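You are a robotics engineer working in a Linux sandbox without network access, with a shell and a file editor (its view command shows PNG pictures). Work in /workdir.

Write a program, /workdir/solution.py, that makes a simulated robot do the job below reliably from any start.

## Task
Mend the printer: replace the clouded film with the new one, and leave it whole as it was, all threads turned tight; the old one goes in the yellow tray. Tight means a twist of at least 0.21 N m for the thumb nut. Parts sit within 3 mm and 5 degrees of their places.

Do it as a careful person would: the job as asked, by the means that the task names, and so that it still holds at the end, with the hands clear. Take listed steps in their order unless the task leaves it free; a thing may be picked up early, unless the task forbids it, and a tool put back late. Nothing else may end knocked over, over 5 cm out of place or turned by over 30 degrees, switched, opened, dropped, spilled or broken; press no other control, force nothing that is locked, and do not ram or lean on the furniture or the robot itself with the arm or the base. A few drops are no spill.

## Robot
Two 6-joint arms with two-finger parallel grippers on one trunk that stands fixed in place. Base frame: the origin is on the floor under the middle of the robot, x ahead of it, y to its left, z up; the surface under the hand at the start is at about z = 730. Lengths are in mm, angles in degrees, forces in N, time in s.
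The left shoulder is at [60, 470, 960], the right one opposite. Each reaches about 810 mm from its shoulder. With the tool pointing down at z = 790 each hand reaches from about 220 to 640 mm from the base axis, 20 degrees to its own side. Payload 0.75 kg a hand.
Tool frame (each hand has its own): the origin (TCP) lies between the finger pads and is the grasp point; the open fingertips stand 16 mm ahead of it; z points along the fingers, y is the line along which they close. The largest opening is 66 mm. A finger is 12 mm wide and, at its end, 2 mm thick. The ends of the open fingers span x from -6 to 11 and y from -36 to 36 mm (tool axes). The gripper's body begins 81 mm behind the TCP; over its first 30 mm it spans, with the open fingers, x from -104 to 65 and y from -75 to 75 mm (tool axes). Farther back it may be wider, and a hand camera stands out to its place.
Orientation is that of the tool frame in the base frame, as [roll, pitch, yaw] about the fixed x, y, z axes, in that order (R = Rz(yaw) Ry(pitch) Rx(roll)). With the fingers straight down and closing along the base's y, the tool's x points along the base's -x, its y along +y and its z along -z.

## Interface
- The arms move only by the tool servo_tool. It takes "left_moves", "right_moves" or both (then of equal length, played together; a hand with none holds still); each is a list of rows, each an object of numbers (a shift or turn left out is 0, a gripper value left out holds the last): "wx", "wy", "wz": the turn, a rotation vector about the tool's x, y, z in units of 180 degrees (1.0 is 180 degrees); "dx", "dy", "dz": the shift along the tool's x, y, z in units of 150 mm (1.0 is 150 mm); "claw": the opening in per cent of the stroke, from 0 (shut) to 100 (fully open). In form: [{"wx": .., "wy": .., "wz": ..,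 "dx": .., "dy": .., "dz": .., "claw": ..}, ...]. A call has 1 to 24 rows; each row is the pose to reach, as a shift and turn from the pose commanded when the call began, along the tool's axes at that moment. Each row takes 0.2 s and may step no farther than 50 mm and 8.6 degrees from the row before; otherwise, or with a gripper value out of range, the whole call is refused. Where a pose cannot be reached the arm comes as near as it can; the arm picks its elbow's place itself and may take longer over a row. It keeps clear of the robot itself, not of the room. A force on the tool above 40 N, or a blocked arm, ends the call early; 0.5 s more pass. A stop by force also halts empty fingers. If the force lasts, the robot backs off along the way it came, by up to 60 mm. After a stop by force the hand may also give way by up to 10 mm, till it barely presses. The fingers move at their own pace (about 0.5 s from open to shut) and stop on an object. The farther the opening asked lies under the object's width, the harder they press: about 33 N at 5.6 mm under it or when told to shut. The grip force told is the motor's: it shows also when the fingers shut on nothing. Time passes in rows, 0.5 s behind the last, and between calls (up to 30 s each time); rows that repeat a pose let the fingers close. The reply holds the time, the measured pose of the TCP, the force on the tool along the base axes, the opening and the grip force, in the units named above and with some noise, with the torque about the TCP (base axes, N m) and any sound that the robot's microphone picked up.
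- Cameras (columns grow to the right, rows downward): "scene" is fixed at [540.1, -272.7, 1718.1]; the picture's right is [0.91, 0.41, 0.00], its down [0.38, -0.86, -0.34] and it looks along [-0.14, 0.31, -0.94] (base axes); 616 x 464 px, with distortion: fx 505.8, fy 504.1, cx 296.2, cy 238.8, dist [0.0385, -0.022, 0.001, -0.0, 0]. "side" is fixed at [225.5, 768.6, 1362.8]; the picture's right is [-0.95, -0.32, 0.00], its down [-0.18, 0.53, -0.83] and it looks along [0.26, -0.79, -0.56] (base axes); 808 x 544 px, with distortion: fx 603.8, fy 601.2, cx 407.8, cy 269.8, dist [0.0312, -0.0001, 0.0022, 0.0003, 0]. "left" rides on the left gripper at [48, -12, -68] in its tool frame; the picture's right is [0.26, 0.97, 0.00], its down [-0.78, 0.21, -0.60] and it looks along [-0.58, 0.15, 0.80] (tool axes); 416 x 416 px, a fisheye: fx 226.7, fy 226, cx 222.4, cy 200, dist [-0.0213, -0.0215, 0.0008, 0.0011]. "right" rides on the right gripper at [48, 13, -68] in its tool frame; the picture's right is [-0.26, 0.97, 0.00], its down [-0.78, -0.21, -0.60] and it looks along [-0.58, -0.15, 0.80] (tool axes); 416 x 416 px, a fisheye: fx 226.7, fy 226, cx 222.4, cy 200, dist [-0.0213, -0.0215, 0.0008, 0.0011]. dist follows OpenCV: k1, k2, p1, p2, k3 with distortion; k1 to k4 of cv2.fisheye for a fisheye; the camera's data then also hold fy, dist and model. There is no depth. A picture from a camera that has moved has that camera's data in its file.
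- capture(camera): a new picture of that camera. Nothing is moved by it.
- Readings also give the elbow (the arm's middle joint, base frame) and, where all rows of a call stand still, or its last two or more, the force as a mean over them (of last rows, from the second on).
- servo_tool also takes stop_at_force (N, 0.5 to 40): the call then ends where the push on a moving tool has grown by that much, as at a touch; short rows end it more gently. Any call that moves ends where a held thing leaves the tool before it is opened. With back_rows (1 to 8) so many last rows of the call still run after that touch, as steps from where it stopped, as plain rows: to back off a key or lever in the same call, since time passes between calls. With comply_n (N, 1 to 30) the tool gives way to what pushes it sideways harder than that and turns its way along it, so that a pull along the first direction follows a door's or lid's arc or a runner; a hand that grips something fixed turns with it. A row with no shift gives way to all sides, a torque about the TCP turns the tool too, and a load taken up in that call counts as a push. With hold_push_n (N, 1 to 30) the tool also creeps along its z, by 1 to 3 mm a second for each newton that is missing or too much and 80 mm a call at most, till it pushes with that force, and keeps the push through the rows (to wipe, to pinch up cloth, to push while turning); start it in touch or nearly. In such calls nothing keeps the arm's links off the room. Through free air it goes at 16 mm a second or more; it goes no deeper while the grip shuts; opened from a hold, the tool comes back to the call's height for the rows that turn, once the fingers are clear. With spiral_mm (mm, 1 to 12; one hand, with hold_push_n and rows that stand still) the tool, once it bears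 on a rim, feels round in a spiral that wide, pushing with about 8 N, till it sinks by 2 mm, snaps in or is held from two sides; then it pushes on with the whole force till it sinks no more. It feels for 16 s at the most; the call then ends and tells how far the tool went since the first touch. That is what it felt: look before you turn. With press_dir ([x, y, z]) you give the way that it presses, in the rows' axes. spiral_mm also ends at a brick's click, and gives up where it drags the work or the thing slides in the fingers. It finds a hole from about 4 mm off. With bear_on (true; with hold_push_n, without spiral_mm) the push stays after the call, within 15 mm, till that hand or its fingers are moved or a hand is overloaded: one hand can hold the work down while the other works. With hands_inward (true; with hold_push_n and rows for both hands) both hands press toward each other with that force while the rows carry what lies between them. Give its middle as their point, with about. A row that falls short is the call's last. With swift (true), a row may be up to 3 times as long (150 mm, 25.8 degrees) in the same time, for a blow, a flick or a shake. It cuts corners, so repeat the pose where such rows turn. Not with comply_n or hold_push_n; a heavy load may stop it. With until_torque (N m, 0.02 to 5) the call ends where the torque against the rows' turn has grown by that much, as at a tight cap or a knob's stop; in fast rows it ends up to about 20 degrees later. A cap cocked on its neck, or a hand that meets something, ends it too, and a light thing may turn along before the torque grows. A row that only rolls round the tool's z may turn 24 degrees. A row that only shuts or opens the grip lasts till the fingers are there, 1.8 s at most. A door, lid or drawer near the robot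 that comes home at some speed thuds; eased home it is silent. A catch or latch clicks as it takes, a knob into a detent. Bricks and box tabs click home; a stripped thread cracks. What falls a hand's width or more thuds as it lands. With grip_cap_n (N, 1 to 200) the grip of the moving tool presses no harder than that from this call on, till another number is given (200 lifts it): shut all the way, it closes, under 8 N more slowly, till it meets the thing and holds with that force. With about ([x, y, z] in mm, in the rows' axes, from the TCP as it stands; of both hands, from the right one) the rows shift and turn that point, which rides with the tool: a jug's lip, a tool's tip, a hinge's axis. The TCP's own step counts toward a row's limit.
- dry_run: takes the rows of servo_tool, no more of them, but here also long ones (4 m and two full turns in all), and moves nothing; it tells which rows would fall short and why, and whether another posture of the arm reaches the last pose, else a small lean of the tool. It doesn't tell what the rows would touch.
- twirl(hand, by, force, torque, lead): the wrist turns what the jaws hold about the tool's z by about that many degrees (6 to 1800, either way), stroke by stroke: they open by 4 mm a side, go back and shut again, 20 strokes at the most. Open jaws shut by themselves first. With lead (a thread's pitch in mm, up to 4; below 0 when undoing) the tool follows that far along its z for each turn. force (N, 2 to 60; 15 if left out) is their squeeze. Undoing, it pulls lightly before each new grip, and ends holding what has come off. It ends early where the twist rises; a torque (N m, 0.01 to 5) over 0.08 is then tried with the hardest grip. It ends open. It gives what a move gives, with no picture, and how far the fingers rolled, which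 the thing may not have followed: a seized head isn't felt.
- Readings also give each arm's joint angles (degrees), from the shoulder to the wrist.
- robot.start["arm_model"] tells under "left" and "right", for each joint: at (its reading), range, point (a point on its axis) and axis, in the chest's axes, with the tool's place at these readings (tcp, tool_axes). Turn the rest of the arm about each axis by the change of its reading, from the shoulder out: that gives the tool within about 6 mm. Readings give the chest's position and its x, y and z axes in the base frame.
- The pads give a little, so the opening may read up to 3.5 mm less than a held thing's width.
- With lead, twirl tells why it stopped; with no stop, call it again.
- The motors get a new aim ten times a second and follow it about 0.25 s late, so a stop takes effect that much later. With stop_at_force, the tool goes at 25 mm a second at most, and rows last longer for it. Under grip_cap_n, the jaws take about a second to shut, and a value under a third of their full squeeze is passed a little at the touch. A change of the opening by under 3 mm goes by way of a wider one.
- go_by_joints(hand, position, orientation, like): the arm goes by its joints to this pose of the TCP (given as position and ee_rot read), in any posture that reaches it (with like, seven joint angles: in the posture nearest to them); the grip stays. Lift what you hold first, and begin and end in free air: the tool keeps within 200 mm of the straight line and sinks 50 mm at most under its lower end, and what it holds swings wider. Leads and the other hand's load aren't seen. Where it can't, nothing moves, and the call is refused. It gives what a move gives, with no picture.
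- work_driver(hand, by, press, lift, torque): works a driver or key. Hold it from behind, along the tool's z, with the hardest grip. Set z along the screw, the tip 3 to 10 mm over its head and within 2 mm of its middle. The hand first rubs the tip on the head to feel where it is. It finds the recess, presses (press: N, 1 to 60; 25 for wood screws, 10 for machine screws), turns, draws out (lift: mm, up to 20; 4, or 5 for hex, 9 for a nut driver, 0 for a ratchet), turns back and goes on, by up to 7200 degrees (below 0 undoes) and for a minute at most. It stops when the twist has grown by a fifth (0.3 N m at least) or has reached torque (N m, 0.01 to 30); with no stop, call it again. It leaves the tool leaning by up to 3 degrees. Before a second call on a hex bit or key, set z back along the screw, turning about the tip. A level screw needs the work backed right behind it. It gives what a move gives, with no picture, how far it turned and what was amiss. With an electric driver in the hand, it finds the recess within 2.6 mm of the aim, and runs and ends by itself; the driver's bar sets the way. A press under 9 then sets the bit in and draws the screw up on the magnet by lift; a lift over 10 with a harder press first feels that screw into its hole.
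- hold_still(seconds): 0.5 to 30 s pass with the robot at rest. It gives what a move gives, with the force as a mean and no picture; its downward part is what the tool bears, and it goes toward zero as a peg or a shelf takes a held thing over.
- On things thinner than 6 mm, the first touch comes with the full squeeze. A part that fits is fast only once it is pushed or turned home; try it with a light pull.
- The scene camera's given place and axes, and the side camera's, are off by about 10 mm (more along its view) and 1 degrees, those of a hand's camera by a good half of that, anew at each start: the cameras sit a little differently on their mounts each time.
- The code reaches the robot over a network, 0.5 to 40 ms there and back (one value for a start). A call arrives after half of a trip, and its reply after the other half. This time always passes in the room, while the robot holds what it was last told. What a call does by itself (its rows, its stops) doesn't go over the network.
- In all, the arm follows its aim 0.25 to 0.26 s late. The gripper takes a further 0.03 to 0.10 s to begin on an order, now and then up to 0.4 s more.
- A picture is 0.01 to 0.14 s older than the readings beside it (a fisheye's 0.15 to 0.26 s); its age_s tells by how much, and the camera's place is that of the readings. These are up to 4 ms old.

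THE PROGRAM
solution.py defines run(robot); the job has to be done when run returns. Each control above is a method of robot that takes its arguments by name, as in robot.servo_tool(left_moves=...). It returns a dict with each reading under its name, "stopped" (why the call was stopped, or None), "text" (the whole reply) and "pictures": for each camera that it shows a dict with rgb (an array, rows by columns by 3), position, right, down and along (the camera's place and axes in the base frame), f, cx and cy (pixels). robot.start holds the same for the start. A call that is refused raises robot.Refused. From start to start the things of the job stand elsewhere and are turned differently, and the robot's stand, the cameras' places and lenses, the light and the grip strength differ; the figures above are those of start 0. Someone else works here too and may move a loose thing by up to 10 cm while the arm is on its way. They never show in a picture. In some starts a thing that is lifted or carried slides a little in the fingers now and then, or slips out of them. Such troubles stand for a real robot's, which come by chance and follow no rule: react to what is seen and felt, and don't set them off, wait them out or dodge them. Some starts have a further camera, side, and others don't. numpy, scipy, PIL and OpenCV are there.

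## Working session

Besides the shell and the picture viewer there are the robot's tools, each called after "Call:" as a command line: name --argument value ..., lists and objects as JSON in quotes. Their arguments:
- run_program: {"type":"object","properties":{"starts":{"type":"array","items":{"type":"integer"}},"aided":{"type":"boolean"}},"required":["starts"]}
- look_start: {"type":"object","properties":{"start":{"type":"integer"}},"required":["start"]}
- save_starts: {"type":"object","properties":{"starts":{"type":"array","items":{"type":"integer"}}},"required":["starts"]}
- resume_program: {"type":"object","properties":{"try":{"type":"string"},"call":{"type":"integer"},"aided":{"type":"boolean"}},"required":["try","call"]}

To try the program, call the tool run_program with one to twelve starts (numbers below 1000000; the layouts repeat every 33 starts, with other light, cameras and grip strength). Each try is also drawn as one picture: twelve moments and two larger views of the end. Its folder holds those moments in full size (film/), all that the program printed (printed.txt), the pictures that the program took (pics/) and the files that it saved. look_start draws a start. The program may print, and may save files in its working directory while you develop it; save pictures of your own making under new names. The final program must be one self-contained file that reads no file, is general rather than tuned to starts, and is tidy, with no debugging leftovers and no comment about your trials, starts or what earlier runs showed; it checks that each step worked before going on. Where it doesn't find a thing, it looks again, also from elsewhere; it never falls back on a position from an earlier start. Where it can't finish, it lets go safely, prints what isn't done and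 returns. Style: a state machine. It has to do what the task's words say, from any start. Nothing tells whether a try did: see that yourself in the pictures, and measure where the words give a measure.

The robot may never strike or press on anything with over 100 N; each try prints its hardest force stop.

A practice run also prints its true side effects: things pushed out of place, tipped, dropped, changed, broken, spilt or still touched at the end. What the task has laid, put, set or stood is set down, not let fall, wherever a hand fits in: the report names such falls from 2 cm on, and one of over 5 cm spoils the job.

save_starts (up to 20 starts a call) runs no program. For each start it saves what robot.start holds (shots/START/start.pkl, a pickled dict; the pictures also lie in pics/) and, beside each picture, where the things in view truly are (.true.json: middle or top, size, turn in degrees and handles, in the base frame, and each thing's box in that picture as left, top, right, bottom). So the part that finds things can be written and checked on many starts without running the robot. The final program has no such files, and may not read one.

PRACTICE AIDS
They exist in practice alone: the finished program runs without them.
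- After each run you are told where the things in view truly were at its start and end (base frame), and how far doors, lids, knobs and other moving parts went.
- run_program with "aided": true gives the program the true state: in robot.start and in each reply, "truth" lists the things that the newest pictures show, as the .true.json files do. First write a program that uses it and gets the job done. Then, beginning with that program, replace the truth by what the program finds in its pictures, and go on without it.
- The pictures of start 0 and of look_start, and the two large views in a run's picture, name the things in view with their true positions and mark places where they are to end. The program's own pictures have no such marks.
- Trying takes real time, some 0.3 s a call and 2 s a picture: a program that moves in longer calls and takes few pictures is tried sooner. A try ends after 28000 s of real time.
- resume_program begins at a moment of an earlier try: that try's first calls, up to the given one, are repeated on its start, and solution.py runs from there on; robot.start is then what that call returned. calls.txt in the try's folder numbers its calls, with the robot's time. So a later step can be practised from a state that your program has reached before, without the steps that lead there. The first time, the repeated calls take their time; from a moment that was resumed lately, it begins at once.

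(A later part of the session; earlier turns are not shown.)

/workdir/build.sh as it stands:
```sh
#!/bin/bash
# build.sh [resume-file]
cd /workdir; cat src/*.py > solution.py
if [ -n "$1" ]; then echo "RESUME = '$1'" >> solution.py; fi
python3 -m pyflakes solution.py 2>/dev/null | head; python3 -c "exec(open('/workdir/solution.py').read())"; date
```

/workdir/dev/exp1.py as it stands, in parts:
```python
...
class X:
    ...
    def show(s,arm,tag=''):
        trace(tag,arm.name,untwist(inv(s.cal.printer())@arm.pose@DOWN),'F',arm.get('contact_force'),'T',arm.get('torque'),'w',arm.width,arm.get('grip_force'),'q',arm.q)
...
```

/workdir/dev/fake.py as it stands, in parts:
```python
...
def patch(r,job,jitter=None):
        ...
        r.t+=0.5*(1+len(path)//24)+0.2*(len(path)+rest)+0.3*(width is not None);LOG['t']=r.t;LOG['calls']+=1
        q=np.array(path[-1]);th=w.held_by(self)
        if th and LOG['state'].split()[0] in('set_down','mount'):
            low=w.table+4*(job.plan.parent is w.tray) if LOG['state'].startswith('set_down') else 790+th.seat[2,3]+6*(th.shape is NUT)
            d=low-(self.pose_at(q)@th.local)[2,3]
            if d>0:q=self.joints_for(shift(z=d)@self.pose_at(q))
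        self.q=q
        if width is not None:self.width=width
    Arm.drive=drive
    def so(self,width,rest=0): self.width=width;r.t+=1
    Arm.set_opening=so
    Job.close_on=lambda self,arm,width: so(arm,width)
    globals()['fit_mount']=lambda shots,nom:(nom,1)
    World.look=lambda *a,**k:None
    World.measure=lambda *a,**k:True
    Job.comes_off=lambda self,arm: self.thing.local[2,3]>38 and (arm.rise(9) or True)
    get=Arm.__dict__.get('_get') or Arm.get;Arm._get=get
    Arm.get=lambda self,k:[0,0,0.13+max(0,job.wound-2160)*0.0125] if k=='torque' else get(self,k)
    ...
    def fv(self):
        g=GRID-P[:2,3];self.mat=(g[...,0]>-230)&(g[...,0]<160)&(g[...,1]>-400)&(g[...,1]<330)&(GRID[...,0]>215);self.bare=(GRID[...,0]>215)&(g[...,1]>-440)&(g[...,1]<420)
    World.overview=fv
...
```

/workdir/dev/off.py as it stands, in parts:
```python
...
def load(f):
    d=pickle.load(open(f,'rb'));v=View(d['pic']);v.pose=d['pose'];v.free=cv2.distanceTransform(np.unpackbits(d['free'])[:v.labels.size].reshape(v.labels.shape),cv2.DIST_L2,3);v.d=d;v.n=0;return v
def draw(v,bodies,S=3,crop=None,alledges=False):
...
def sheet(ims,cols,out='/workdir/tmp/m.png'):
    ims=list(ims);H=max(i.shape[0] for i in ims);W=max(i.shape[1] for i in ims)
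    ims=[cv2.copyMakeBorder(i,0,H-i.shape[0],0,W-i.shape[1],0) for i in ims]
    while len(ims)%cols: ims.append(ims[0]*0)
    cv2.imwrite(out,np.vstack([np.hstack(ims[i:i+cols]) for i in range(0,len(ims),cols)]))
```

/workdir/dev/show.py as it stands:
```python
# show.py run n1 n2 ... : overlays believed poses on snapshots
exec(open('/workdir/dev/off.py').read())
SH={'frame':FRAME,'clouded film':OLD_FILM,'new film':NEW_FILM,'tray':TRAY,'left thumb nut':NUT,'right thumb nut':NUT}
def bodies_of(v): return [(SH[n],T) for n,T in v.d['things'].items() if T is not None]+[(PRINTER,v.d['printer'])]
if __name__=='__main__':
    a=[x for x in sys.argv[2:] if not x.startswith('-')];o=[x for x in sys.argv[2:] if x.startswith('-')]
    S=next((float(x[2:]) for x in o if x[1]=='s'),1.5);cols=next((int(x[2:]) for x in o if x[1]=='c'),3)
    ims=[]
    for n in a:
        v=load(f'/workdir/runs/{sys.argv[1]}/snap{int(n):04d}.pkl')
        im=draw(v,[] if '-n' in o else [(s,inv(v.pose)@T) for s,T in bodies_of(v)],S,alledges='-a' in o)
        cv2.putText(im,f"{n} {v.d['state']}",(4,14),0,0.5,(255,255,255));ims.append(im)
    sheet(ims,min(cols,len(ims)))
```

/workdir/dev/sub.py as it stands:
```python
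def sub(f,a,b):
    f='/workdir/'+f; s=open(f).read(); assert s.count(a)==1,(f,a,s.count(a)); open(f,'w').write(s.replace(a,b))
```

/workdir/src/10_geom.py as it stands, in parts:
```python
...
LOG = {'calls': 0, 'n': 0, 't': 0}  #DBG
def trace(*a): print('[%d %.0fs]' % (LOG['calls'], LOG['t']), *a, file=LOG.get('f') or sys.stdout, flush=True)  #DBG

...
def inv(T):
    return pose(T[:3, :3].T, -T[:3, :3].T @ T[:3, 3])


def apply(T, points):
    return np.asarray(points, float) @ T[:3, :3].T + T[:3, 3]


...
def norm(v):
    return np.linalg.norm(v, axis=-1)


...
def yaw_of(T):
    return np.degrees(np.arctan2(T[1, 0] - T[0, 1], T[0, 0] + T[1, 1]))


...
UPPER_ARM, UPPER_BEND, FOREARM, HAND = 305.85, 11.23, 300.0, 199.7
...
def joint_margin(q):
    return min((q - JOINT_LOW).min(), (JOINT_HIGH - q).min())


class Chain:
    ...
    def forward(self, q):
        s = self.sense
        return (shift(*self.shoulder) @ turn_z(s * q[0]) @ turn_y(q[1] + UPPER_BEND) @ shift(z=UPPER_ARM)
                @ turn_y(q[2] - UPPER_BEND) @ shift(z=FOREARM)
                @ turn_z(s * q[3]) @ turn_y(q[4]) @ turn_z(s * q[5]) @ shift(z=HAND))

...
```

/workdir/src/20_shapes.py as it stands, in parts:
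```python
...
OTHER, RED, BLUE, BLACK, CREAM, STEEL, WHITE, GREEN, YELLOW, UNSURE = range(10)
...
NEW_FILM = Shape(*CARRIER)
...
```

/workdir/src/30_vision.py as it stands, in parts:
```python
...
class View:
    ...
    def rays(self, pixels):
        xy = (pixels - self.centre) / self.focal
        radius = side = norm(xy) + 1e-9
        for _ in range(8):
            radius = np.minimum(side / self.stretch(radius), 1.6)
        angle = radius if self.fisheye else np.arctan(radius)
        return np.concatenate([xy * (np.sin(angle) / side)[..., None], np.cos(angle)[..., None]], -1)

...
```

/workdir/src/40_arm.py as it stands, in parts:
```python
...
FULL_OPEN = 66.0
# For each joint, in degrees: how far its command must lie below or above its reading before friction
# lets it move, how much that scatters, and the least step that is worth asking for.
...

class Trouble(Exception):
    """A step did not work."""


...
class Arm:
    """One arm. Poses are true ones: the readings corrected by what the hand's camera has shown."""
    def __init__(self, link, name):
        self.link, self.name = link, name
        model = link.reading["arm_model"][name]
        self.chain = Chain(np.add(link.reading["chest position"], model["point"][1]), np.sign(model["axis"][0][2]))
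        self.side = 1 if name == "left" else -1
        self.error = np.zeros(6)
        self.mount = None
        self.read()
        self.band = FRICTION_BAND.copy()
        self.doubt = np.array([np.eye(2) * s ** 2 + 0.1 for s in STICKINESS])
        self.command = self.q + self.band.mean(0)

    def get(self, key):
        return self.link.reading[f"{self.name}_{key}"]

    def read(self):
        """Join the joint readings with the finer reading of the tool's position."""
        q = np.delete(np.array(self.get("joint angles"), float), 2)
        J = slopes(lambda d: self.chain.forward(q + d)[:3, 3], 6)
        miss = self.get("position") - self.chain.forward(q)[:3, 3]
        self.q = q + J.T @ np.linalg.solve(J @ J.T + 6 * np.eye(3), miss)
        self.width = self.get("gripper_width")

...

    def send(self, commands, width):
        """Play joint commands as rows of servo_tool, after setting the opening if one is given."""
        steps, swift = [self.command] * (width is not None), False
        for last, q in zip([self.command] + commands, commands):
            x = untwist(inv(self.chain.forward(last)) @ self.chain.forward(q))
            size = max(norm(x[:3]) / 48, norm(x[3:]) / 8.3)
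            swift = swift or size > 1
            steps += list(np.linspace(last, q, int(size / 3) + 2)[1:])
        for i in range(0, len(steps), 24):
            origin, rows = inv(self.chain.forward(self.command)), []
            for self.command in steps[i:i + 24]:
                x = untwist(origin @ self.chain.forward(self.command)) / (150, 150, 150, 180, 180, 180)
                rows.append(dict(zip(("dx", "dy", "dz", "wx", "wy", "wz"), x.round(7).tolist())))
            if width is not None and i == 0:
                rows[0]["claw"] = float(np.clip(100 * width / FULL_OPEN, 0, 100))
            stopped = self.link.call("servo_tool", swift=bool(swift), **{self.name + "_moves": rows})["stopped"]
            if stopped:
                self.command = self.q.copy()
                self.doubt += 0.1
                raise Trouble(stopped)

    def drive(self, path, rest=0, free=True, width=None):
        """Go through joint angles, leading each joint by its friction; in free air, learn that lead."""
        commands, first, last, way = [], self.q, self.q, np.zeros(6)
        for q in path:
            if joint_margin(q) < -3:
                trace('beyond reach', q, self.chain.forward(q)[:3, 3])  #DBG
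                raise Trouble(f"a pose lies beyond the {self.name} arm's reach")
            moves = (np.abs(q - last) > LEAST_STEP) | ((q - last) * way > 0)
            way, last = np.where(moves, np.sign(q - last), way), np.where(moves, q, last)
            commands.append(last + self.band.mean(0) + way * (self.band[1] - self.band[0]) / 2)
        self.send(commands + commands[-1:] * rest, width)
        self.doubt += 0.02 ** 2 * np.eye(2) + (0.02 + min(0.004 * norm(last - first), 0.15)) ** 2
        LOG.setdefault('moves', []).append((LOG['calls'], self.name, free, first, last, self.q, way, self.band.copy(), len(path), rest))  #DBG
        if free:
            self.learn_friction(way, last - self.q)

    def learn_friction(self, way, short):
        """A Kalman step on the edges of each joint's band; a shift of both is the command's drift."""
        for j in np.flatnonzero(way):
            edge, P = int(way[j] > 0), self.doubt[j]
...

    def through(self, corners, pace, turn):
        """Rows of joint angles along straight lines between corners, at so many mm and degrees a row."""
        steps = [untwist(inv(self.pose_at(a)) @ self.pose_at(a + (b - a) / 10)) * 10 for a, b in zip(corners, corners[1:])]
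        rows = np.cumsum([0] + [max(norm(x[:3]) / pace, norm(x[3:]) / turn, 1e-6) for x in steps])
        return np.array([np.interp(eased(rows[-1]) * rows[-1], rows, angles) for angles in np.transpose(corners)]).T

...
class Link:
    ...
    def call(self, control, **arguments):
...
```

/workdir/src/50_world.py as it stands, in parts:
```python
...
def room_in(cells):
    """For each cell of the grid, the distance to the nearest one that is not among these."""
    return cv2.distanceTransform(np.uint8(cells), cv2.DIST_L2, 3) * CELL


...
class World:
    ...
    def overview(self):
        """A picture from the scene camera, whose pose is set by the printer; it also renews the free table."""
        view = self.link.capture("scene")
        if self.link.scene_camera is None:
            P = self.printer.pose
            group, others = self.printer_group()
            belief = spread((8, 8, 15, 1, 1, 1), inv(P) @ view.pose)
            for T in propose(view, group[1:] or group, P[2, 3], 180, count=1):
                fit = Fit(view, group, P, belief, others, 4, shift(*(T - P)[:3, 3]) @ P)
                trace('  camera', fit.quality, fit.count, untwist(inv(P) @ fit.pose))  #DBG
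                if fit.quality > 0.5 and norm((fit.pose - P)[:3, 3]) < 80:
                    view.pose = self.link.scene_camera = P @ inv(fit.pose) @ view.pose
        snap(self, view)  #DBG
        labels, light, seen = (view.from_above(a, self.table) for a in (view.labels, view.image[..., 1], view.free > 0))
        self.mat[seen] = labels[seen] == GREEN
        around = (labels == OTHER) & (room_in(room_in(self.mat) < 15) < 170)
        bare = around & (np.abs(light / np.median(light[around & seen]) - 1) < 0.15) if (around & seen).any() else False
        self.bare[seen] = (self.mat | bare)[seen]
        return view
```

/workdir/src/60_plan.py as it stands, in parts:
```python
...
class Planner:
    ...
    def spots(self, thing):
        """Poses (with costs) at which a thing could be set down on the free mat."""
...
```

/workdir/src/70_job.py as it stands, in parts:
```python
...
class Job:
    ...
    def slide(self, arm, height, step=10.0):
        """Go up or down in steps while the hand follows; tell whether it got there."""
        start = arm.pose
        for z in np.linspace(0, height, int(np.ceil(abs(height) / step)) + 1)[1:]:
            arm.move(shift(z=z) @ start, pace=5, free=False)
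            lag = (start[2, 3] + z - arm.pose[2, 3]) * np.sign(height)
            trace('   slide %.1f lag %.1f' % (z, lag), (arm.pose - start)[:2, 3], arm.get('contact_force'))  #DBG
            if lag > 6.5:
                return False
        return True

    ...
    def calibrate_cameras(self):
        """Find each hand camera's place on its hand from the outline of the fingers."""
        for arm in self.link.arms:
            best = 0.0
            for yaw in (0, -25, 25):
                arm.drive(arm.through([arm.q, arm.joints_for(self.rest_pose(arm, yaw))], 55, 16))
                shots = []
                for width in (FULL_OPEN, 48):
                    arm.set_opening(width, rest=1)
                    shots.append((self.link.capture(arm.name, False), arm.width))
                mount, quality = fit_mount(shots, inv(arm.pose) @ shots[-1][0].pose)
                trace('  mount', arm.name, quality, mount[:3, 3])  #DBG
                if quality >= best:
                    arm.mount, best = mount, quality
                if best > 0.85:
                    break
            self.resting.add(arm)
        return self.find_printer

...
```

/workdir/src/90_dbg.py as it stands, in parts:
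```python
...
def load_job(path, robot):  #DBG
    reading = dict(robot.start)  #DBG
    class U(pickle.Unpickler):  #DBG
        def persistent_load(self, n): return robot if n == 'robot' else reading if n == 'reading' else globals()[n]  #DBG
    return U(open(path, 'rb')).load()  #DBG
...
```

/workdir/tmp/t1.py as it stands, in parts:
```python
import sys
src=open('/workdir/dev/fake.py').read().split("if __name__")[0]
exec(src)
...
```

```bash
cd /workdir && export OMP_NUM_THREADS=1 OPENBLAS_NUM_THREADS=1 && python3 - <<'E'
exec(open('dev/sub.py').read())
f='src/40_arm.py';s=open(f).read()
a=s.index('# For each joint, in degrees');b=s.index('class Trouble')
s=s[:a]+'''# For each joint, in degrees: how far its command must lie below or above its reading before it moves,
# what sag and friction add to that for each metre of reach, and the least step that is worth asking for.
FRICTION_BAND = np.array([[-0.13, -0.53, -0.55, -0.18, -0.35, -0.15], [0.16, 0.65, 0.15, 0.15, 0.24, 0.2]])
BAND_PER_METRE = np.array([[0, -4.5, 0, 0, 0, 0], [0, -2.0, 0, 0, 0, 0]])
LEAST_STEP = np.array([0.04, 0.1, 0.05, 0.03, 0.03, 0.05])


'''+s[b:]
a=s.index('        self.band = FRICTION_BAND.copy()');b=s.index('    def get(')
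s=s[:a]+'''        self.extra_lead = np.zeros((2, 6))
        self.guess_command()

'''+s[b:]
s=s.replace('''                self.command = self.q.copy()
                self.doubt += 0.1
''','''                self.guess_command()
''')
a=s.index('    def drive(');b=s.index('    def through(')
s=s[:a]+'''    def drive(self, path, rest=0, free=True, width=None):
        """Go through joint angles, leading each joint by its friction; in free air, adapt that lead."""
        commands, first, last, way = [], self.q, self.q, np.zeros(6)
        for q in path:
            if joint_margin(q) < -5:
                trace('beyond reach', q, self.chain.forward(q)[:3, 3])  #DBG
                raise Trouble(f"a pose lies beyond the {self.name} arm's reach")
            moves = (np.abs(q - last) > LEAST_STEP) | ((q - last) * way > 0)
            way, last = np.where(moves, np.sign(q - last), way), np.where(moves, q, last)
            low, high = self.band(q)
            commands.append(last + (low + high) / 2 + way * (high - low) / 2)
        self.send(commands + commands[-1:] * rest, width)
        LOG.setdefault('moves', []).append((LOG['calls'], self.name, free, first, last, self.q, way, self.extra_lead.copy(), len(path), rest))  #DBG
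        if np.abs(last - first).max() > 3:
            self.extra_lead *= 0.5
        elif free:
            self.extra_lead = np.clip(self.extra_lead + 0.4 * (last - self.q) * [way < 0, way > 0], -0.4, 0.4)

'''+s[b:]
s=s.replace('''    def send(self''','''    def band(self, q):
        reach = norm((apply(self.chain.forward(q), (0, 0, -HAND / 2)) - self.chain.shoulder)[:2])
        return FRICTION_BAND + BAND_PER_METRE * reach / 1000 + self.extra_lead

    def guess_command(self):
        self.command, self.command_known = self.q + np.clip(0, *self.band(self.q)), False

    def fix_command(self):
        """Rows count from the commanded pose, which is never told; go_by_joints sets it outright."""
        if not self.command_known:
            T = self.chain.forward(self.command)
            self.link.call("go_by_joints", hand=self.name, position=T[:3, 3].tolist(),
                           orientation=Rotation.from_matrix(T[:3, :3]).as_euler("xyz", degrees=True).tolist(),
                           like=np.insert(self.command, 2, 0).tolist())
            self.command_known = True

    def send(self''')
open(f,'w').write(s)
sub('src/70_job.py','''                shots = []
''','''                arm.fix_command()
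                shots = []
''')
sub('src/50_world.py','''        around = (labels == OTHER) & (room_in(room_in(self.mat) < 15) < 170)
        bare = around & (np.abs(light / np.median(light[around & seen]) - 1) < 0.15) if (around & seen).any() else False
        self.bare[seen] = (self.mat | bare)[seen]
''','''        uneven = cv2.morphologyEx(light, cv2.MORPH_GRADIENT, np.ones((3, 3))) > 0.12 * light
        off_mat = room_in(room_in(self.mat) < 15) - 15
        self.bare[seen] = (self.mat | (labels == OTHER) & (off_mat < 120) & (~uneven | (off_mat < 8)))[seen]
''')
sub('dev/fake.py','g[...,1]>-400','g[...,1]>-350')
sub('dev/fake.py','g[...,1]>-440','g[...,1]>-370')
E
cat > tmp/t4.py <<'E'
exec(open('/workdir/dev/off.py').read())
class R: start={}
ims=[]
for r,j in (('013_start0',140),('014_start5',140)):
    job,st,_=load_job(f'runs/{r}/job{j:04d}.pkl',R)
    v=load(f'runs/{r}/snap0019.pkl');job.link.capture=lambda c:v
    w=job.world;w.overview();print(st,len(job.planner.spots(w.frame)),[(round(c,1),T[:2,3],round(yaw_of(T))) for c,T in job.planner.spots(w.frame)][:6])
    ims.append(np.uint8(w.mat*100+w.bare*120))
sheet(ims,2)
E
python3 tmp/t4.py
```

```text
pick 60 [(np.float64(6.2), array([ 270., -255.]), -7), (np.float64(6.8), array([ 270., -270.]), -7), (np.float64(6.9), array([ 285., -270.]), 23), (np.float64(7.2), array([ 285., -255.]), 23), (np.float64(7.3), array([ 270., -240.]), -7), (np.float64(8.2), array([ 285., -270.]), -157)]
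pick 36 [(np.float64(6.6), array([ 480., -195.]), -1), (np.float64(6.8), array([ 480., -210.]), -1), (np.float64(6.9), array([ 435., -240.]), -61), (np.float64(7.6), array([ 435., -240.]), 119), (np.float64(7.6), array([ 480., -225.]), -1), (np.float64(7.7), array([ 435., -270.]), -91)]
```

View /workdir/tmp/m.png

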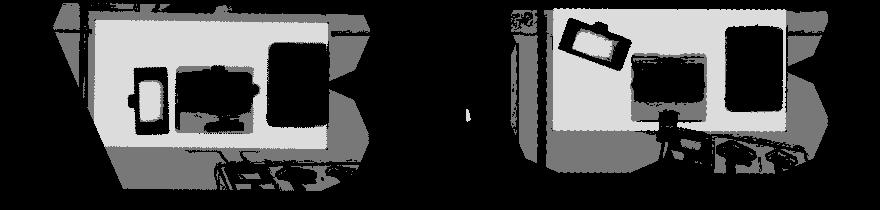

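```bash
cd /workdir && export OMP_NUM_THREADS=1 OPENBLAS_NUM_THREADS=1 && python3 - <<'E'
exec(open('dev/sub.py').read())
sub('dev/fake.py','    Arm.drive=drive\n','    Arm.drive=drive;Arm.fix_command=lambda self:None\n')
sub('src/70_job.py','if lag > 6.5:','if lag > 7:')
E
python3 dev/fake.py 0 5 | tail -2; ./build.sh
```

```text
done
5 [383.  25.] sim 492 cpu 2 [('l', 0, 336), ('r', 0, 336)] [('l', -15, 0, -113, 125, 165), ('r', -15, 0, 37, -175, -95), ('r', 90, 0, 52, -265, -60), ('l', -90, 0), ('r', 180, 10), ('r', 90, 0)]
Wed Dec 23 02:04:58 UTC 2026
```

Call:
run_program --starts '[0,5]' --aided true

```text
start 0: the program ran to its end; ended at 240 s after 150 calls; force stops 0; side effects: none; picture: runs/016_start0/film.png
truly, at the start (base frame, mm): new film middle [458.0, -214.0, 740.0], turned 2.0 degrees; vat frame middle [433.0, -25.0, 809.0], turned -90.0 degrees; thumb nut middle [433.0, 61.0, 832.0], turned -90.0 degrees; thumb nut middle [433.0, -111.0, 832.0], turned -90.0 degrees; clouded film middle [423.0, -25.0, 800.0], turned -90.0 degrees; yellow tray top [405.0, 225.0, 734.0], turned -90.0 degrees; yellow tray middle [405.0, 225.0, 742.0], turned -90.0 degrees; small printer middle [455.0, -25.0, 837.0], turned -90.0 degrees
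truly, at the end (base frame, mm): new film middle [458.0, -214.0, 740.0], turned 2.0 degrees; vat frame middle [275.0, -251.0, 743.0], turned 85.0 degrees; thumb nut middle [300.0, 78.0, 740.0], turned 71.0 degrees; thumb nut middle [304.0, -114.0, 740.0], turned 45.0 degrees; clouded film middle [422.0, -25.0, 800.0], turned -90.0 degrees; yellow tray top [405.0, 225.0, 734.0], turned -90.0 degrees; small printer middle [455.0, -25.0, 837.0], turned -90.0 degrees; printed van middle [335.0, 515.0, 739.0], turned 10.0 degrees; magnet tin middle [455.0, 510.0, 738.0], turned -98.0 degrees; brown parts box right side middle [383.0, 616.0, 731.0], turned to 0.0 degrees (shut 90.0, open 0.0); brown parts box right back ear middle [467.0, 616.0, 731.0], turned to 0.0 degrees (shut 90.0, open 0.0); deckhouse middle [460.0, -598.0, 747.0], turned -95.0 degrees; brown parts box right front ear middle [296.0, 616.0, 731.0], turned to -0.0 degrees (shut 90.0, open 0.0); ballast block middle [380.0, -625.0, 739.0], turned -82.0 degrees; towing bollard middle [545.0, -555.0, 743.0], turned -98.0 degrees; brown parts box right lid wing middle [549.0, 627.0, 731.0], turned to 0.0 degrees (shut 90.0, open 0.0)
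truly, parts that move: brown parts box right side turns from 90 (shut) to 0 (open) degrees: 0 at the start, 0 to 0 on the way, 0 at the end; brown parts box right back ear turns from 90 (shut) to 0 (open) degrees: 0 at the start, 0 to 0 on the way, 0 at the end; brown parts box right front ear turns from 90 (shut) to 0 (open) degrees: -0 at the start, -0 to -0 on the way, -0 at the end; brown parts box right lid wing turns from 90 (shut) to 0 (open) degrees: 0 at the start, 0 to 0 on the way, 0 at the end; brown parts box back wall turns from 90 (shut) to 0 (open) degrees: -0 at the start, -0 to -0 on the way, -0 at the end; brown parts box front wall turns from 90 (shut) to 0 (open) degrees: -0 at the start, -0 to -0 on the way, -0 at the end
TROUBLE set_down frame the frame is not where it was set down

start 5: the program ran to its end; ended at 300 s after 191 calls; force stops 0; side effects: vat film is still touched; vat film does not stay where it was left; picture: runs/016_start5/film.png
truly, at the start (base frame, mm): new film middle [277.0, -194.0, 740.0], turned -110.0 degrees; vat frame middle [383.0, 25.0, 809.0], turned -90.0 degrees; thumb nut middle [383.0, 111.0, 832.0], turned -90.0 degrees; thumb nut middle [383.0, -61.0, 832.0], turned -90.0 degrees; clouded film middle [373.0, 25.0, 800.0], turned -90.0 degrees; yellow tray top [355.0, 275.0, 734.0], turned -90.0 degrees; small printer middle [405.0, 25.0, 837.0], turned -90.0 degrees; yellow tray middle [355.0, 275.0, 742.0], turned -90.0 degrees; vat film leaflet middle [660.0, 206.0, 863.0], turned -101.0 degrees
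truly, at the end (base frame, mm): new film middle [374.0, 25.0, 848.0], turned -91.0 degrees; vat frame middle [437.0, -239.0, 743.0], turned -150.0 degrees; thumb nut middle [271.0, 146.0, 740.0], turned 72.0 degrees; thumb nut middle [423.0, -148.0, 740.0], turned -7.0 degrees; clouded film middle [360.0, 277.0, 744.0], turned -1.0 degrees; yellow tray top [355.0, 275.0, 734.0], turned -90.0 degrees; small printer middle [405.0, 25.0, 837.0], turned -90.0 degrees; yellow tray middle [355.0, 275.0, 742.0], turned -90.0 degrees; magnet tin middle [405.0, 560.0, 738.0], turned -98.0 degrees; printed van middle [285.0, 565.0, 739.0], turned 10.0 degrees; vat film leaflet middle [660.0, 206.0, 863.0], turned -101.0 degrees; brown parts box right back ear middle [417.0, 666.0, 731.0], turned to 0.0 degrees (shut 90.0, open 0.0); brown parts box right side middle [333.0, 666.0, 731.0], turned to 0.0 degrees (shut 90.0, open 0.0); brown parts box right lid wing middle [499.0, 677.0, 731.0], turned to 0.0 degrees (shut 90.0, open 0.0); brown parts box right front ear middle [246.0, 666.0, 731.0], turned to -0.0 degrees (shut 90.0, open 0.0); brown parts box back wall middle [417.0, 770.0, 731.0], turned to -0.0 degrees (shut 90.0, open 0.0)
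truly, parts that move: brown parts box right back ear turns from 90 (shut) to 0 (open) degrees: 0 at the start, 0 to 0 on the way, 0 at the end; brown parts box right side turns from 90 (shut) to 0 (open) degrees: 0 at the start, 0 to 0 on the way, 0 at the end; brown parts box right lid wing turns from 90 (shut) to 0 (open) degrees: 0 at the start, 0 to 0 on the way, 0 at the end; brown parts box right front ear turns from 90 (shut) to 0 (open) degrees: -0 at the start, -0 to -0 on the way, -0 at the end; brown parts box back wall turns from 90 (shut) to 0 (open) degrees: -0 at the start, -0 to -0 on the way, -0 at the end
TROUBLE mount new film the printer is not where it was
```

```bash
cd /workdir && export OMP_NUM_THREADS=1 OPENBLAS_NUM_THREADS=1; sed -n '/STATE pick frame/,$p' runs/016_start0/log.txt | grep -v "route\|slide"| cut -c1-150; echo;  sed -n '/STATE pick frame/,$p' runs/016_start5/log.txt | grep -v "route\|_step"| cut -c1-130
```

```text
[127 206s] STATE pick frame cpu 13
[127 206s]   plan frame right yaw -90 lean 0 NoneType [ 270.   -255.    728.05] 174
[129 212s]   look right q 0.31 84 [-3.41 -5.1  -4.03 -1.42  0.46  1.59]
[129 212s]   look right q 0.96 276 [-6.95 -0.27 -0.16 -0.07 -0.19  5.39]
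[131 215s]   look right q 0.95 241 [-0.06 -0.25 -0.01 -0.11 -0.36 -0.02]
[132 216s]    settled 0 [ 0.05 -0.28  0.28 -0.04 -0.15  0.27]
[139 225s]   look right q 0.99 192 [-0.19  0.54  0.89  0.19 -0.34  0.17]
[139 225s]   measure frame q 0.99 134 [-0.12  0.51 -0.12 -0.09 -0.06  0.17] err [-0.8 -5.5 -1.9] -1 tilt 1
[139 225s] STATE set_down frame cpu 15
[142 232s]   look right q 0.95 37 [-1.39  1.45  1.69  0.21 -0.19 -0.14]
[142 232s]   measure frame q 1.00 136 [-0.   -0.36 -0.11 -0.16 -0.14 -0.09] err [-5.  -3.1 -1.1] -1 tilt 0
[150 240s]   look right q 0.85 52 [ 0.13  2.14  1.03  0.18 -0.24  0.08]
[150 240s]   measure frame q 0.50 116 [-0.92 -2.07  0.64  1.63 -1.81  0.78] err [-3.9 -1.4 -1.4] -0 tilt 0
[150 240s] TROUBLE the frame is not where it was set down

[130 213s] STATE pick frame cpu 13
[130 213s]   plan frame right yaw 90 lean 10 NoneType [ 435.   -240.    728.57] -60
[132 218s]   look right q 0.90 310 [ 0.64  0.37 -0.21  0.39  0.22  0.26]
[134 220s]   look right q 0.91 325 [-0.4  -0.63 -0.02  0.03  0.32  0.11]
[136 222s]    settled 1 [-0.46  0.5  -1.25  0.19 -0.11  0.22]
[138 225s]    slide 9.6 lag 5.4 [-0.79 -1.49] [1.7, 3.0, -11.0]
[139 226s]    slide 19.2 lag 3.2 [-0.46 -1.48] [3.8, 6.7, -10.4]
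[140 228s]    slide 28.8 lag 4.7 [-0.68 -1.55] [4.6, 7.4, -10.1]
[141 230s]    slide 38.4 lag 0.4 [-0.02 -0.82] [9.9, 17.9, -5.7]
[142 231s]    slide 48.0 lag 2.7 [-0.41 -1.5 ] [3.6, 6.0, -9.1]
[143 231s]   look right q 1.00 130 [-0.48  0.49 -0.01  0.2  -0.08 -0.19]
[143 231s]   measure frame q 0.94 151 [-0.34  1.28  0.86  0.04  0.41 -0.  ] err [ 0.8  1.5 -0.1] -0 tilt 0
[143 231s] STATE set_down frame cpu 14
[145 236s]   look right q 0.00 0 [0. 0. 0. 0. 0. 0.]
[145 236s]   measure frame q 0.81 144 [-0.04  0.17 -0.12 -0.16  0.08 -0.04] err [-0.1  0.8  0.5] 0 tilt 0
[147 240s]    slide -4.0 lag 1.8 [1.28 0.9 ] [-0.9, -2.9, 6.8]
[148 241s]    slide -8.0 lag 5.2 [2.32 1.99] [-8.9, -6.1, 13.7]
[149 242s]    slide -12.0 lag 9.1 [3.35 2.72] [1.9, 1.1, 20.4]
[153 246s]   look right q 0.00 0 [0. 0. 0. 0. 0. 0.]
[153 246s]   measure frame q 0.64 160 [ 3.56  0.86 -3.2   0.19  0.55  1.13] err [ 3.7 -1.1 -3.3] 1 tilt 0
[153 246s] STATE pick clouded film cpu 15
[153 246s]   plan clouded film left yaw -90 lean 0 Thing [15.  0.  4.] 0
[156 252s]   look left q 0.97 284 [ 1.02  0.45  0.55 -0.27 -0.41 -0.36]
[158 254s]   look left q 0.86 240 [ 0.01  0.63  0.17 -0.18 -0.25  0.05]
[160 257s]    settled 1 [-0.39 -0.06  0.05  0.06 -0.3  -0.03]
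[162 259s]    slide 9.0 lag 0.5 [-0.32  0.12] [-0.1, 0.0, -9.0]
[163 260s]    slide 18.0 lag 1.8 [-0.46  0.07] [2.0, -2.3, -9.2]
[164 262s]    slide 27.0 lag 2.5 [-0.37  0.13] [1.7, -2.5, -11.3]
[165 263s]    slide 36.0 lag 2.4 [-0.51  0.19] [0.6, -1.8, -10.4]
[166 265s]    slide 45.0 lag 0.9 [-0.4   0.66] [0.2, -1.4, -9.3]
[167 266s]    slide 54.0 lag 1.7 [-0.43  1.61] [0.5, -2.9, -8.6]
[168 266s]   look left q 0.84 16 [ 0.78 -0.59  1.01 -0.24 -0.07  0.16]
[168 266s]   measure clouded film q 0.87 191 [ 0.21  0.55  0.05 -0.22 -0.09  0.06] err [ 1.2  0.9 -1.9] -1 tilt 0
[168 266s] STATE set_down clouded film cpu 16
[171 273s]   look left q 0.00 0 [0. 0. 0. 0. 0. 0.]
[171 273s]   measure clouded film q 0.89 200 [ 0.35  0.21 -0.17  0.03  0.25  0.04] err [ 1.8  0.7 -0.7] -1 tilt 1
[171 273s]   measure tray q 1.00 46 [-3.45 -6.    0.56 -0.24  0.06 -0.54] err [ 4.5 -0.9 -1. ] 90 tilt 0
[172 274s]    settled 1 [-0.93  0.12 -0.9  -0.02  0.12  0.22]
[174 276s]    slide -4.0 lag -0.4 [0.25 0.01] [-2.5, 1.7, 5.4]
[175 277s]    slide -8.0 lag 3.5 [ 0.72 -0.31] [-5.4, 3.8, 14.9]
[176 278s]    slide -12.0 lag 7.2 [ 1.55 -1.12] [-5.2, 2.9, 19.4]
[180 282s]   look left q 0.00 0 [0. 0. 0. 0. 0. 0.]
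[180 282s]   measure clouded film q 0.91 256 [-0.09 -0.01  0.78  0.37 -0.67 -0.04] err [ 2.1  1.3 -0.7] 0 tilt 0
[180 282s] STATE pick new film cpu 17
[180 282s]   plan new film right yaw 180 lean 10 Printer [0. 0. 0.] 0
[183 288s]   look right q 0.00 0 [0. 0. 0. 0. 0. 0.]
[183 288s]   measure new film q 0.66 160 [2.46 0.07 0.66 0.26 0.14 0.1 ] err [-1.1  0.9 -0.9] 0 tilt 0
[185 290s]   look right q 0.00 0 [0. 0. 0. 0. 0. 0.]
[185 290s]   measure new film q 0.70 199 [ 0.5  -0.2   1.16 -0.01 -1.71  0.01] err [-1.   0.6 -0. ] 0 tilt 0
[186 292s]    settled 0 [ 0.56  0.35 -1.05 -0.18 -0.24  0.09]
[189 295s]   look right q 0.00 0 [0. 0. 0. 0. 0. 0.]
[189 295s]   measure new film q 0.90 252 [-0.53 -0.45  0.1   0.   -0.58  0.21] err [-0.8  0.5 -0.3] 0 tilt 0
[189 295s] STATE mount new film cpu 18
[191 300s]   look right q 0.00 0 [0. 0. 0. 0. 0. 0.]
[191 300s]   look right q 0.00 0 [0. 0. 0. 0. 0. 0.]
[191 300s]   look right q 0.00 0 [0. 0. 0. 0. 0. 0.]
[191 300s]   look right q 0.00 0 [0. 0. 0. 0. 0. 0.]
[191 300s]   look right q 0.19 14 [-206.54  -29.25   -4.03   -0.07    0.67    0.43]
[191 300s] TROUBLE the printer is not where it was
```

```bash
cd /workdir && export OMP_NUM_THREADS=1 OPENBLAS_NUM_THREADS=1 && python3 dev/show.py 016_start0 129 139 150 -s1.4 -a; cp tmp/m.png tmp/m1.png; python3 dev/show.py 016_start5 143 153 168 180 185 191 -s1.4 -a; python3 -c "
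import cv2,numpy as np
cv2.imwrite('tmp/m.png',np.vstack([cv2.imread('tmp/m1.png'),cv2.imread('tmp/m.png')]))"; grep -B12 "STATE pick frame" runs/016_start0/log.txt | grep look
```

```text
[119 198s]   look right q 0.00 0 [0. 0. 0. 0. 0. 0.]
[127 206s]   look right q 0.00 0 [0. 0. 0. 0. 0. 0.]
```

View /workdir/tmp/m.png

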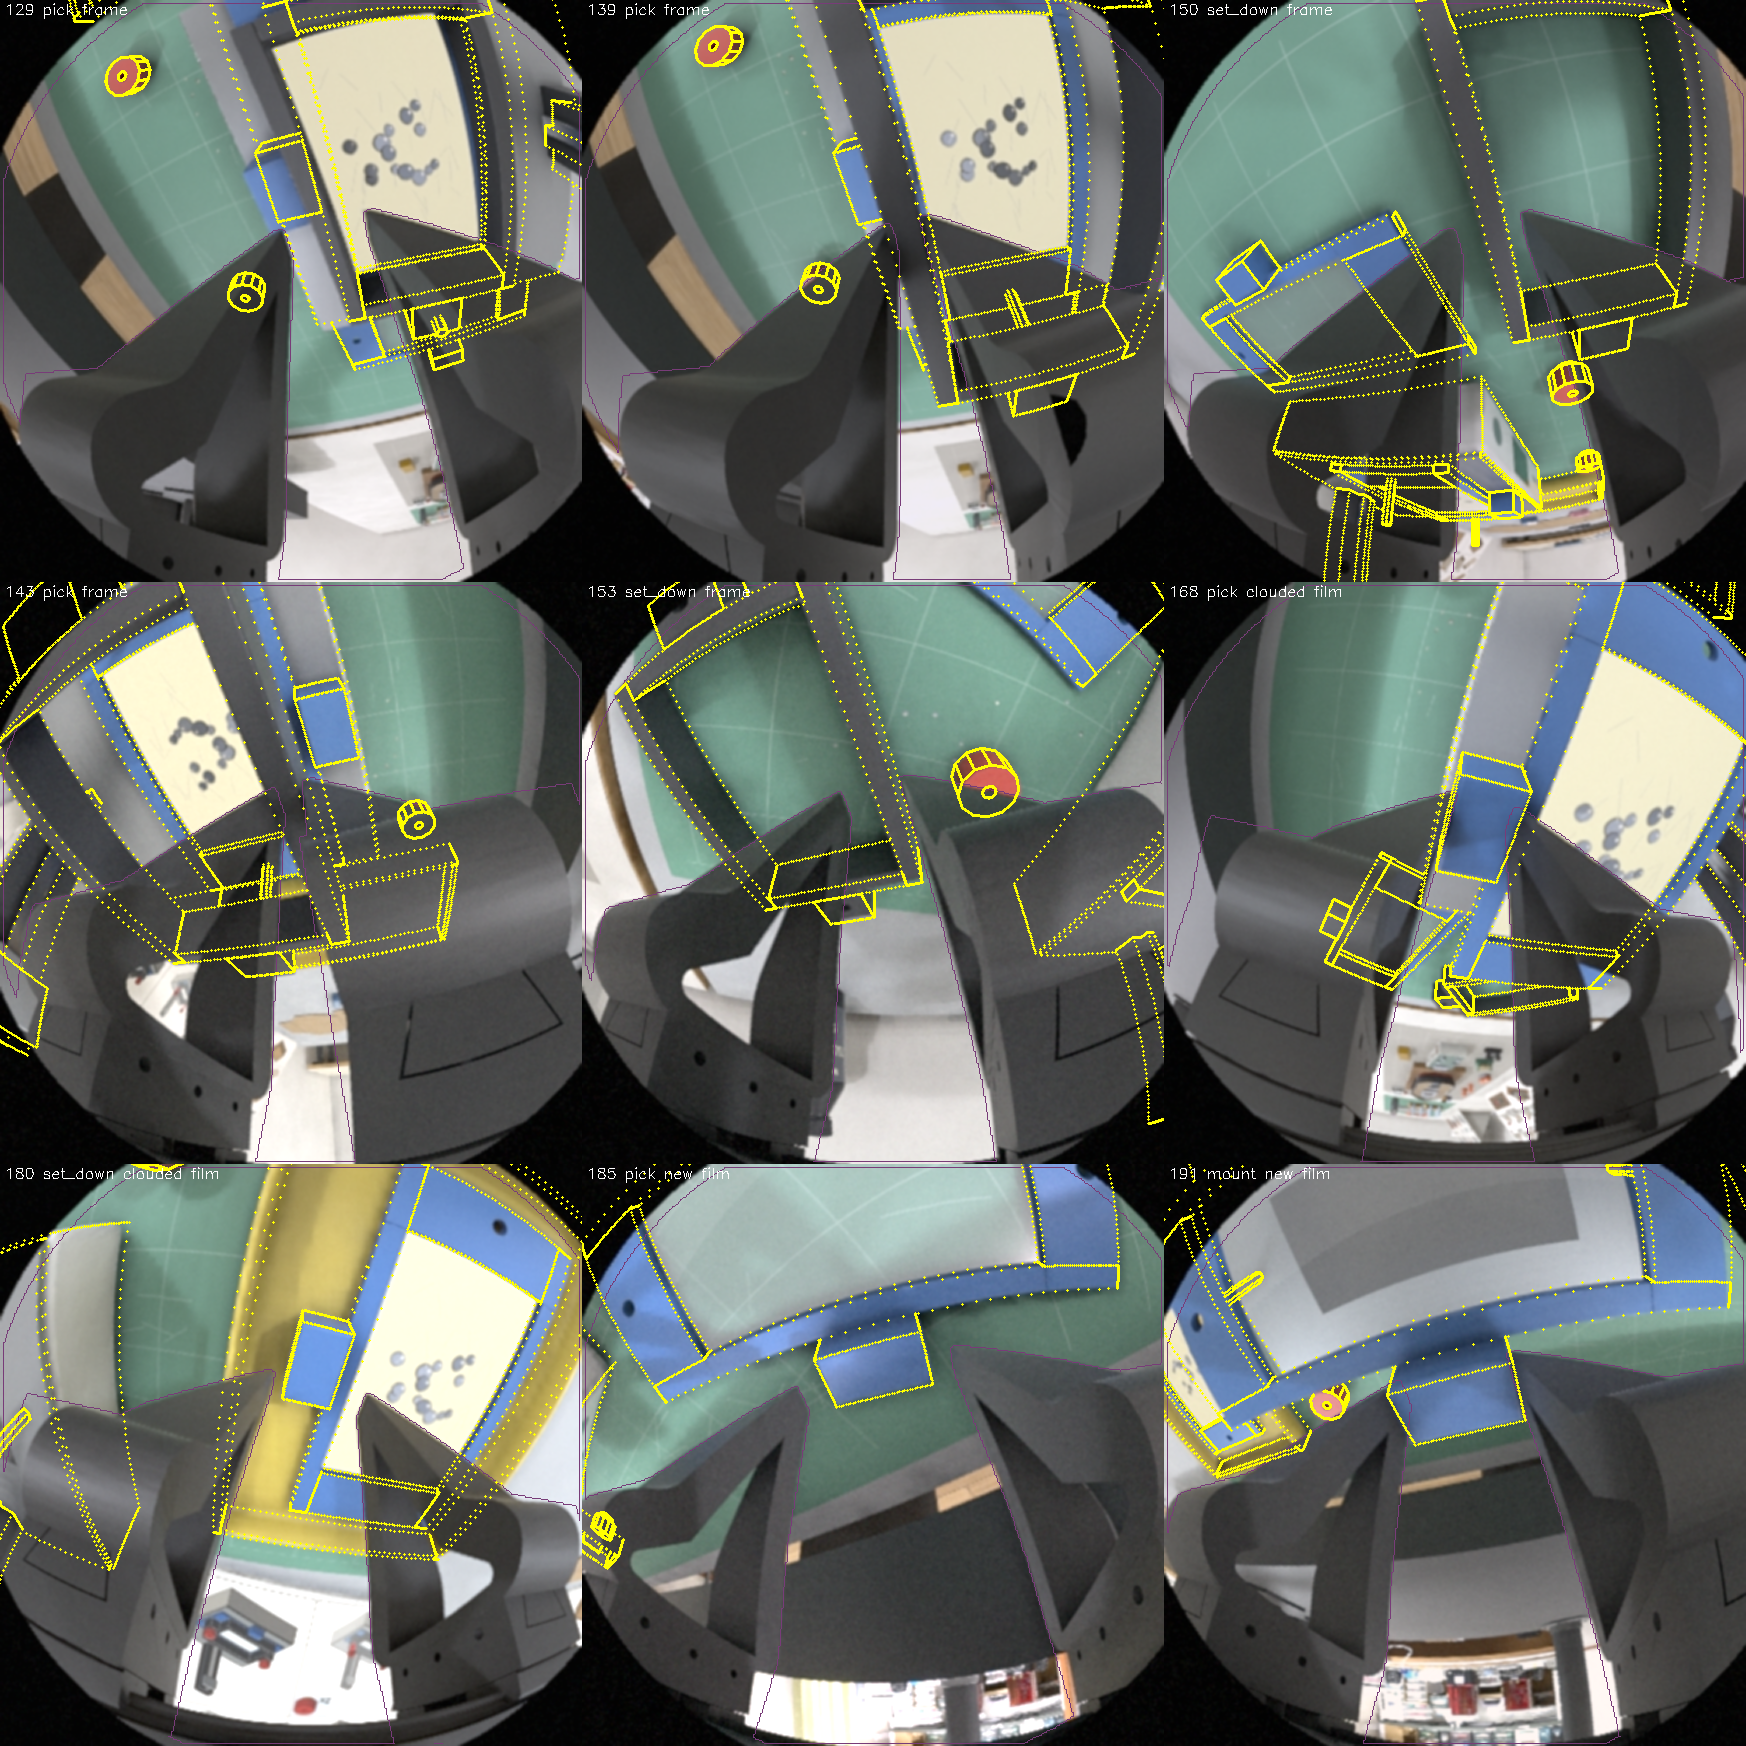

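```bash
cd /workdir && export OMP_NUM_THREADS=1 OPENBLAS_NUM_THREADS=1 && grep "look\|slid?" runs/016_start0/log.txt | sed -n '7,34p'; cat > tmp/t5.py <<'E'
exec(open('/workdir/dev/show.py').read().split("if __name__")[0])
v=load('runs/016_start5/snap0191.pkl')
C=inv(v.d['printer'])@v.pose
for px in ((1323,1313),(1578,1238),(1273,1204),(1571,1180),(1450,1262)):
    p=(np.array(px)-(1164,1164))/1.4-0.5;r=C[:3,:3]@v.rays(p);print(C[:3,3]-r*C[2,3]/r[2])
a=draw(v,[],3)[:620]
v=load('runs/016_start5/snap0185.pkl');b=draw(v,[(NEW_FILM,inv(v.pose)@v.d['things']['new film'])],3)[:620]
sheet([a,b],1)
E
python3 tmp/t5.py
```

```text
[29 36s]   look left q 0.87 232 [-0.71  1.14  0.15  0.08  0.09  0.08]
[32 39s]   look left q 0.87 191 [ 3.29  0.64  0.33  0.01 -0.41  1.63]
[32 39s]   printer slid?
[36 47s]   look left q 0.20 51 [-1.95 -1.68  1.77 -0.45  0.27 -1.08]
[36 47s]   look left q 0.90 183 [-10.57   0.18   0.78  -0.29  -0.28  -6.55]
[42 59s]   look left q 0.92 224 [-0.61 -0.14  0.52 -0.1  -0.34 -0.54]
[46 68s]   look left q 0.85 240 [ 0.87 -0.25  0.47 -0.22 -0.41  0.3 ]
[50 77s]   look left q 0.84 238 [ 5.54 -0.33 -0.01 -0.12 -0.23  3.82]
[50 77s]   printer slid?
[54 85s]   look left q 0.91 197 [-3.2   0.31  0.88 -0.13 -0.23 -2.53]
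[54 85s]   printer slid?
[58 94s]   look left q 0.85 240 [ 0.41  0.37  0.58  0.06 -0.31  0.04]
[67 104s]   look left q 0.89 224 [6.45 0.11 0.66 0.04 0.51 4.34]
[67 104s]   printer slid?
[70 115s]   look left q 0.00 0 [0. 0. 0. 0. 0. 0.]
[78 123s]   look left q 0.00 0 [0. 0. 0. 0. 0. 0.]
[81 130s]   look right q 0.97 228 [ 1.58  0.14 -0.26 -0.21  0.34  0.47]
[84 133s]   look right q 0.97 254 [-0.76 -0.31 -0.51 -0.4   0.35  0.72]
[88 142s]   look right q 0.93 223 [ 1.98 -0.06 -0.29 -0.26  0.37 -1.5 ]
[88 142s]   printer slid?
[92 150s]   look right q 0.92 223 [ 5.37 -0.21 -0.11 -0.18  0.38 -3.82]
[92 150s]   printer slid?
[97 160s]   look right q 0.90 219 [ 0.66 -0.31 -0.26 -0.14  0.33 -0.36]
[101 169s]   look right q 0.91 218 [ 3.15 -0.41 -0.16 -0.07  0.31 -2.02]
[101 169s]   printer slid?
[105 177s]   look right q 0.71 170 [-6.49 -0.2   0.34 -0.02  0.23  4.34]
[105 177s]   printer slid?
[109 186s]   look right q 0.92 221 [ 3.44 -1.18 -0.77 -0.34  0.4  -2.35]
[-35.8  61.5   0. ]
[-35.06 -61.87   0.  ]
[31.16 61.01  0.  ]
[ -5.99 -64.27   0.  ]
[-34.56  -3.98   0.  ]
```

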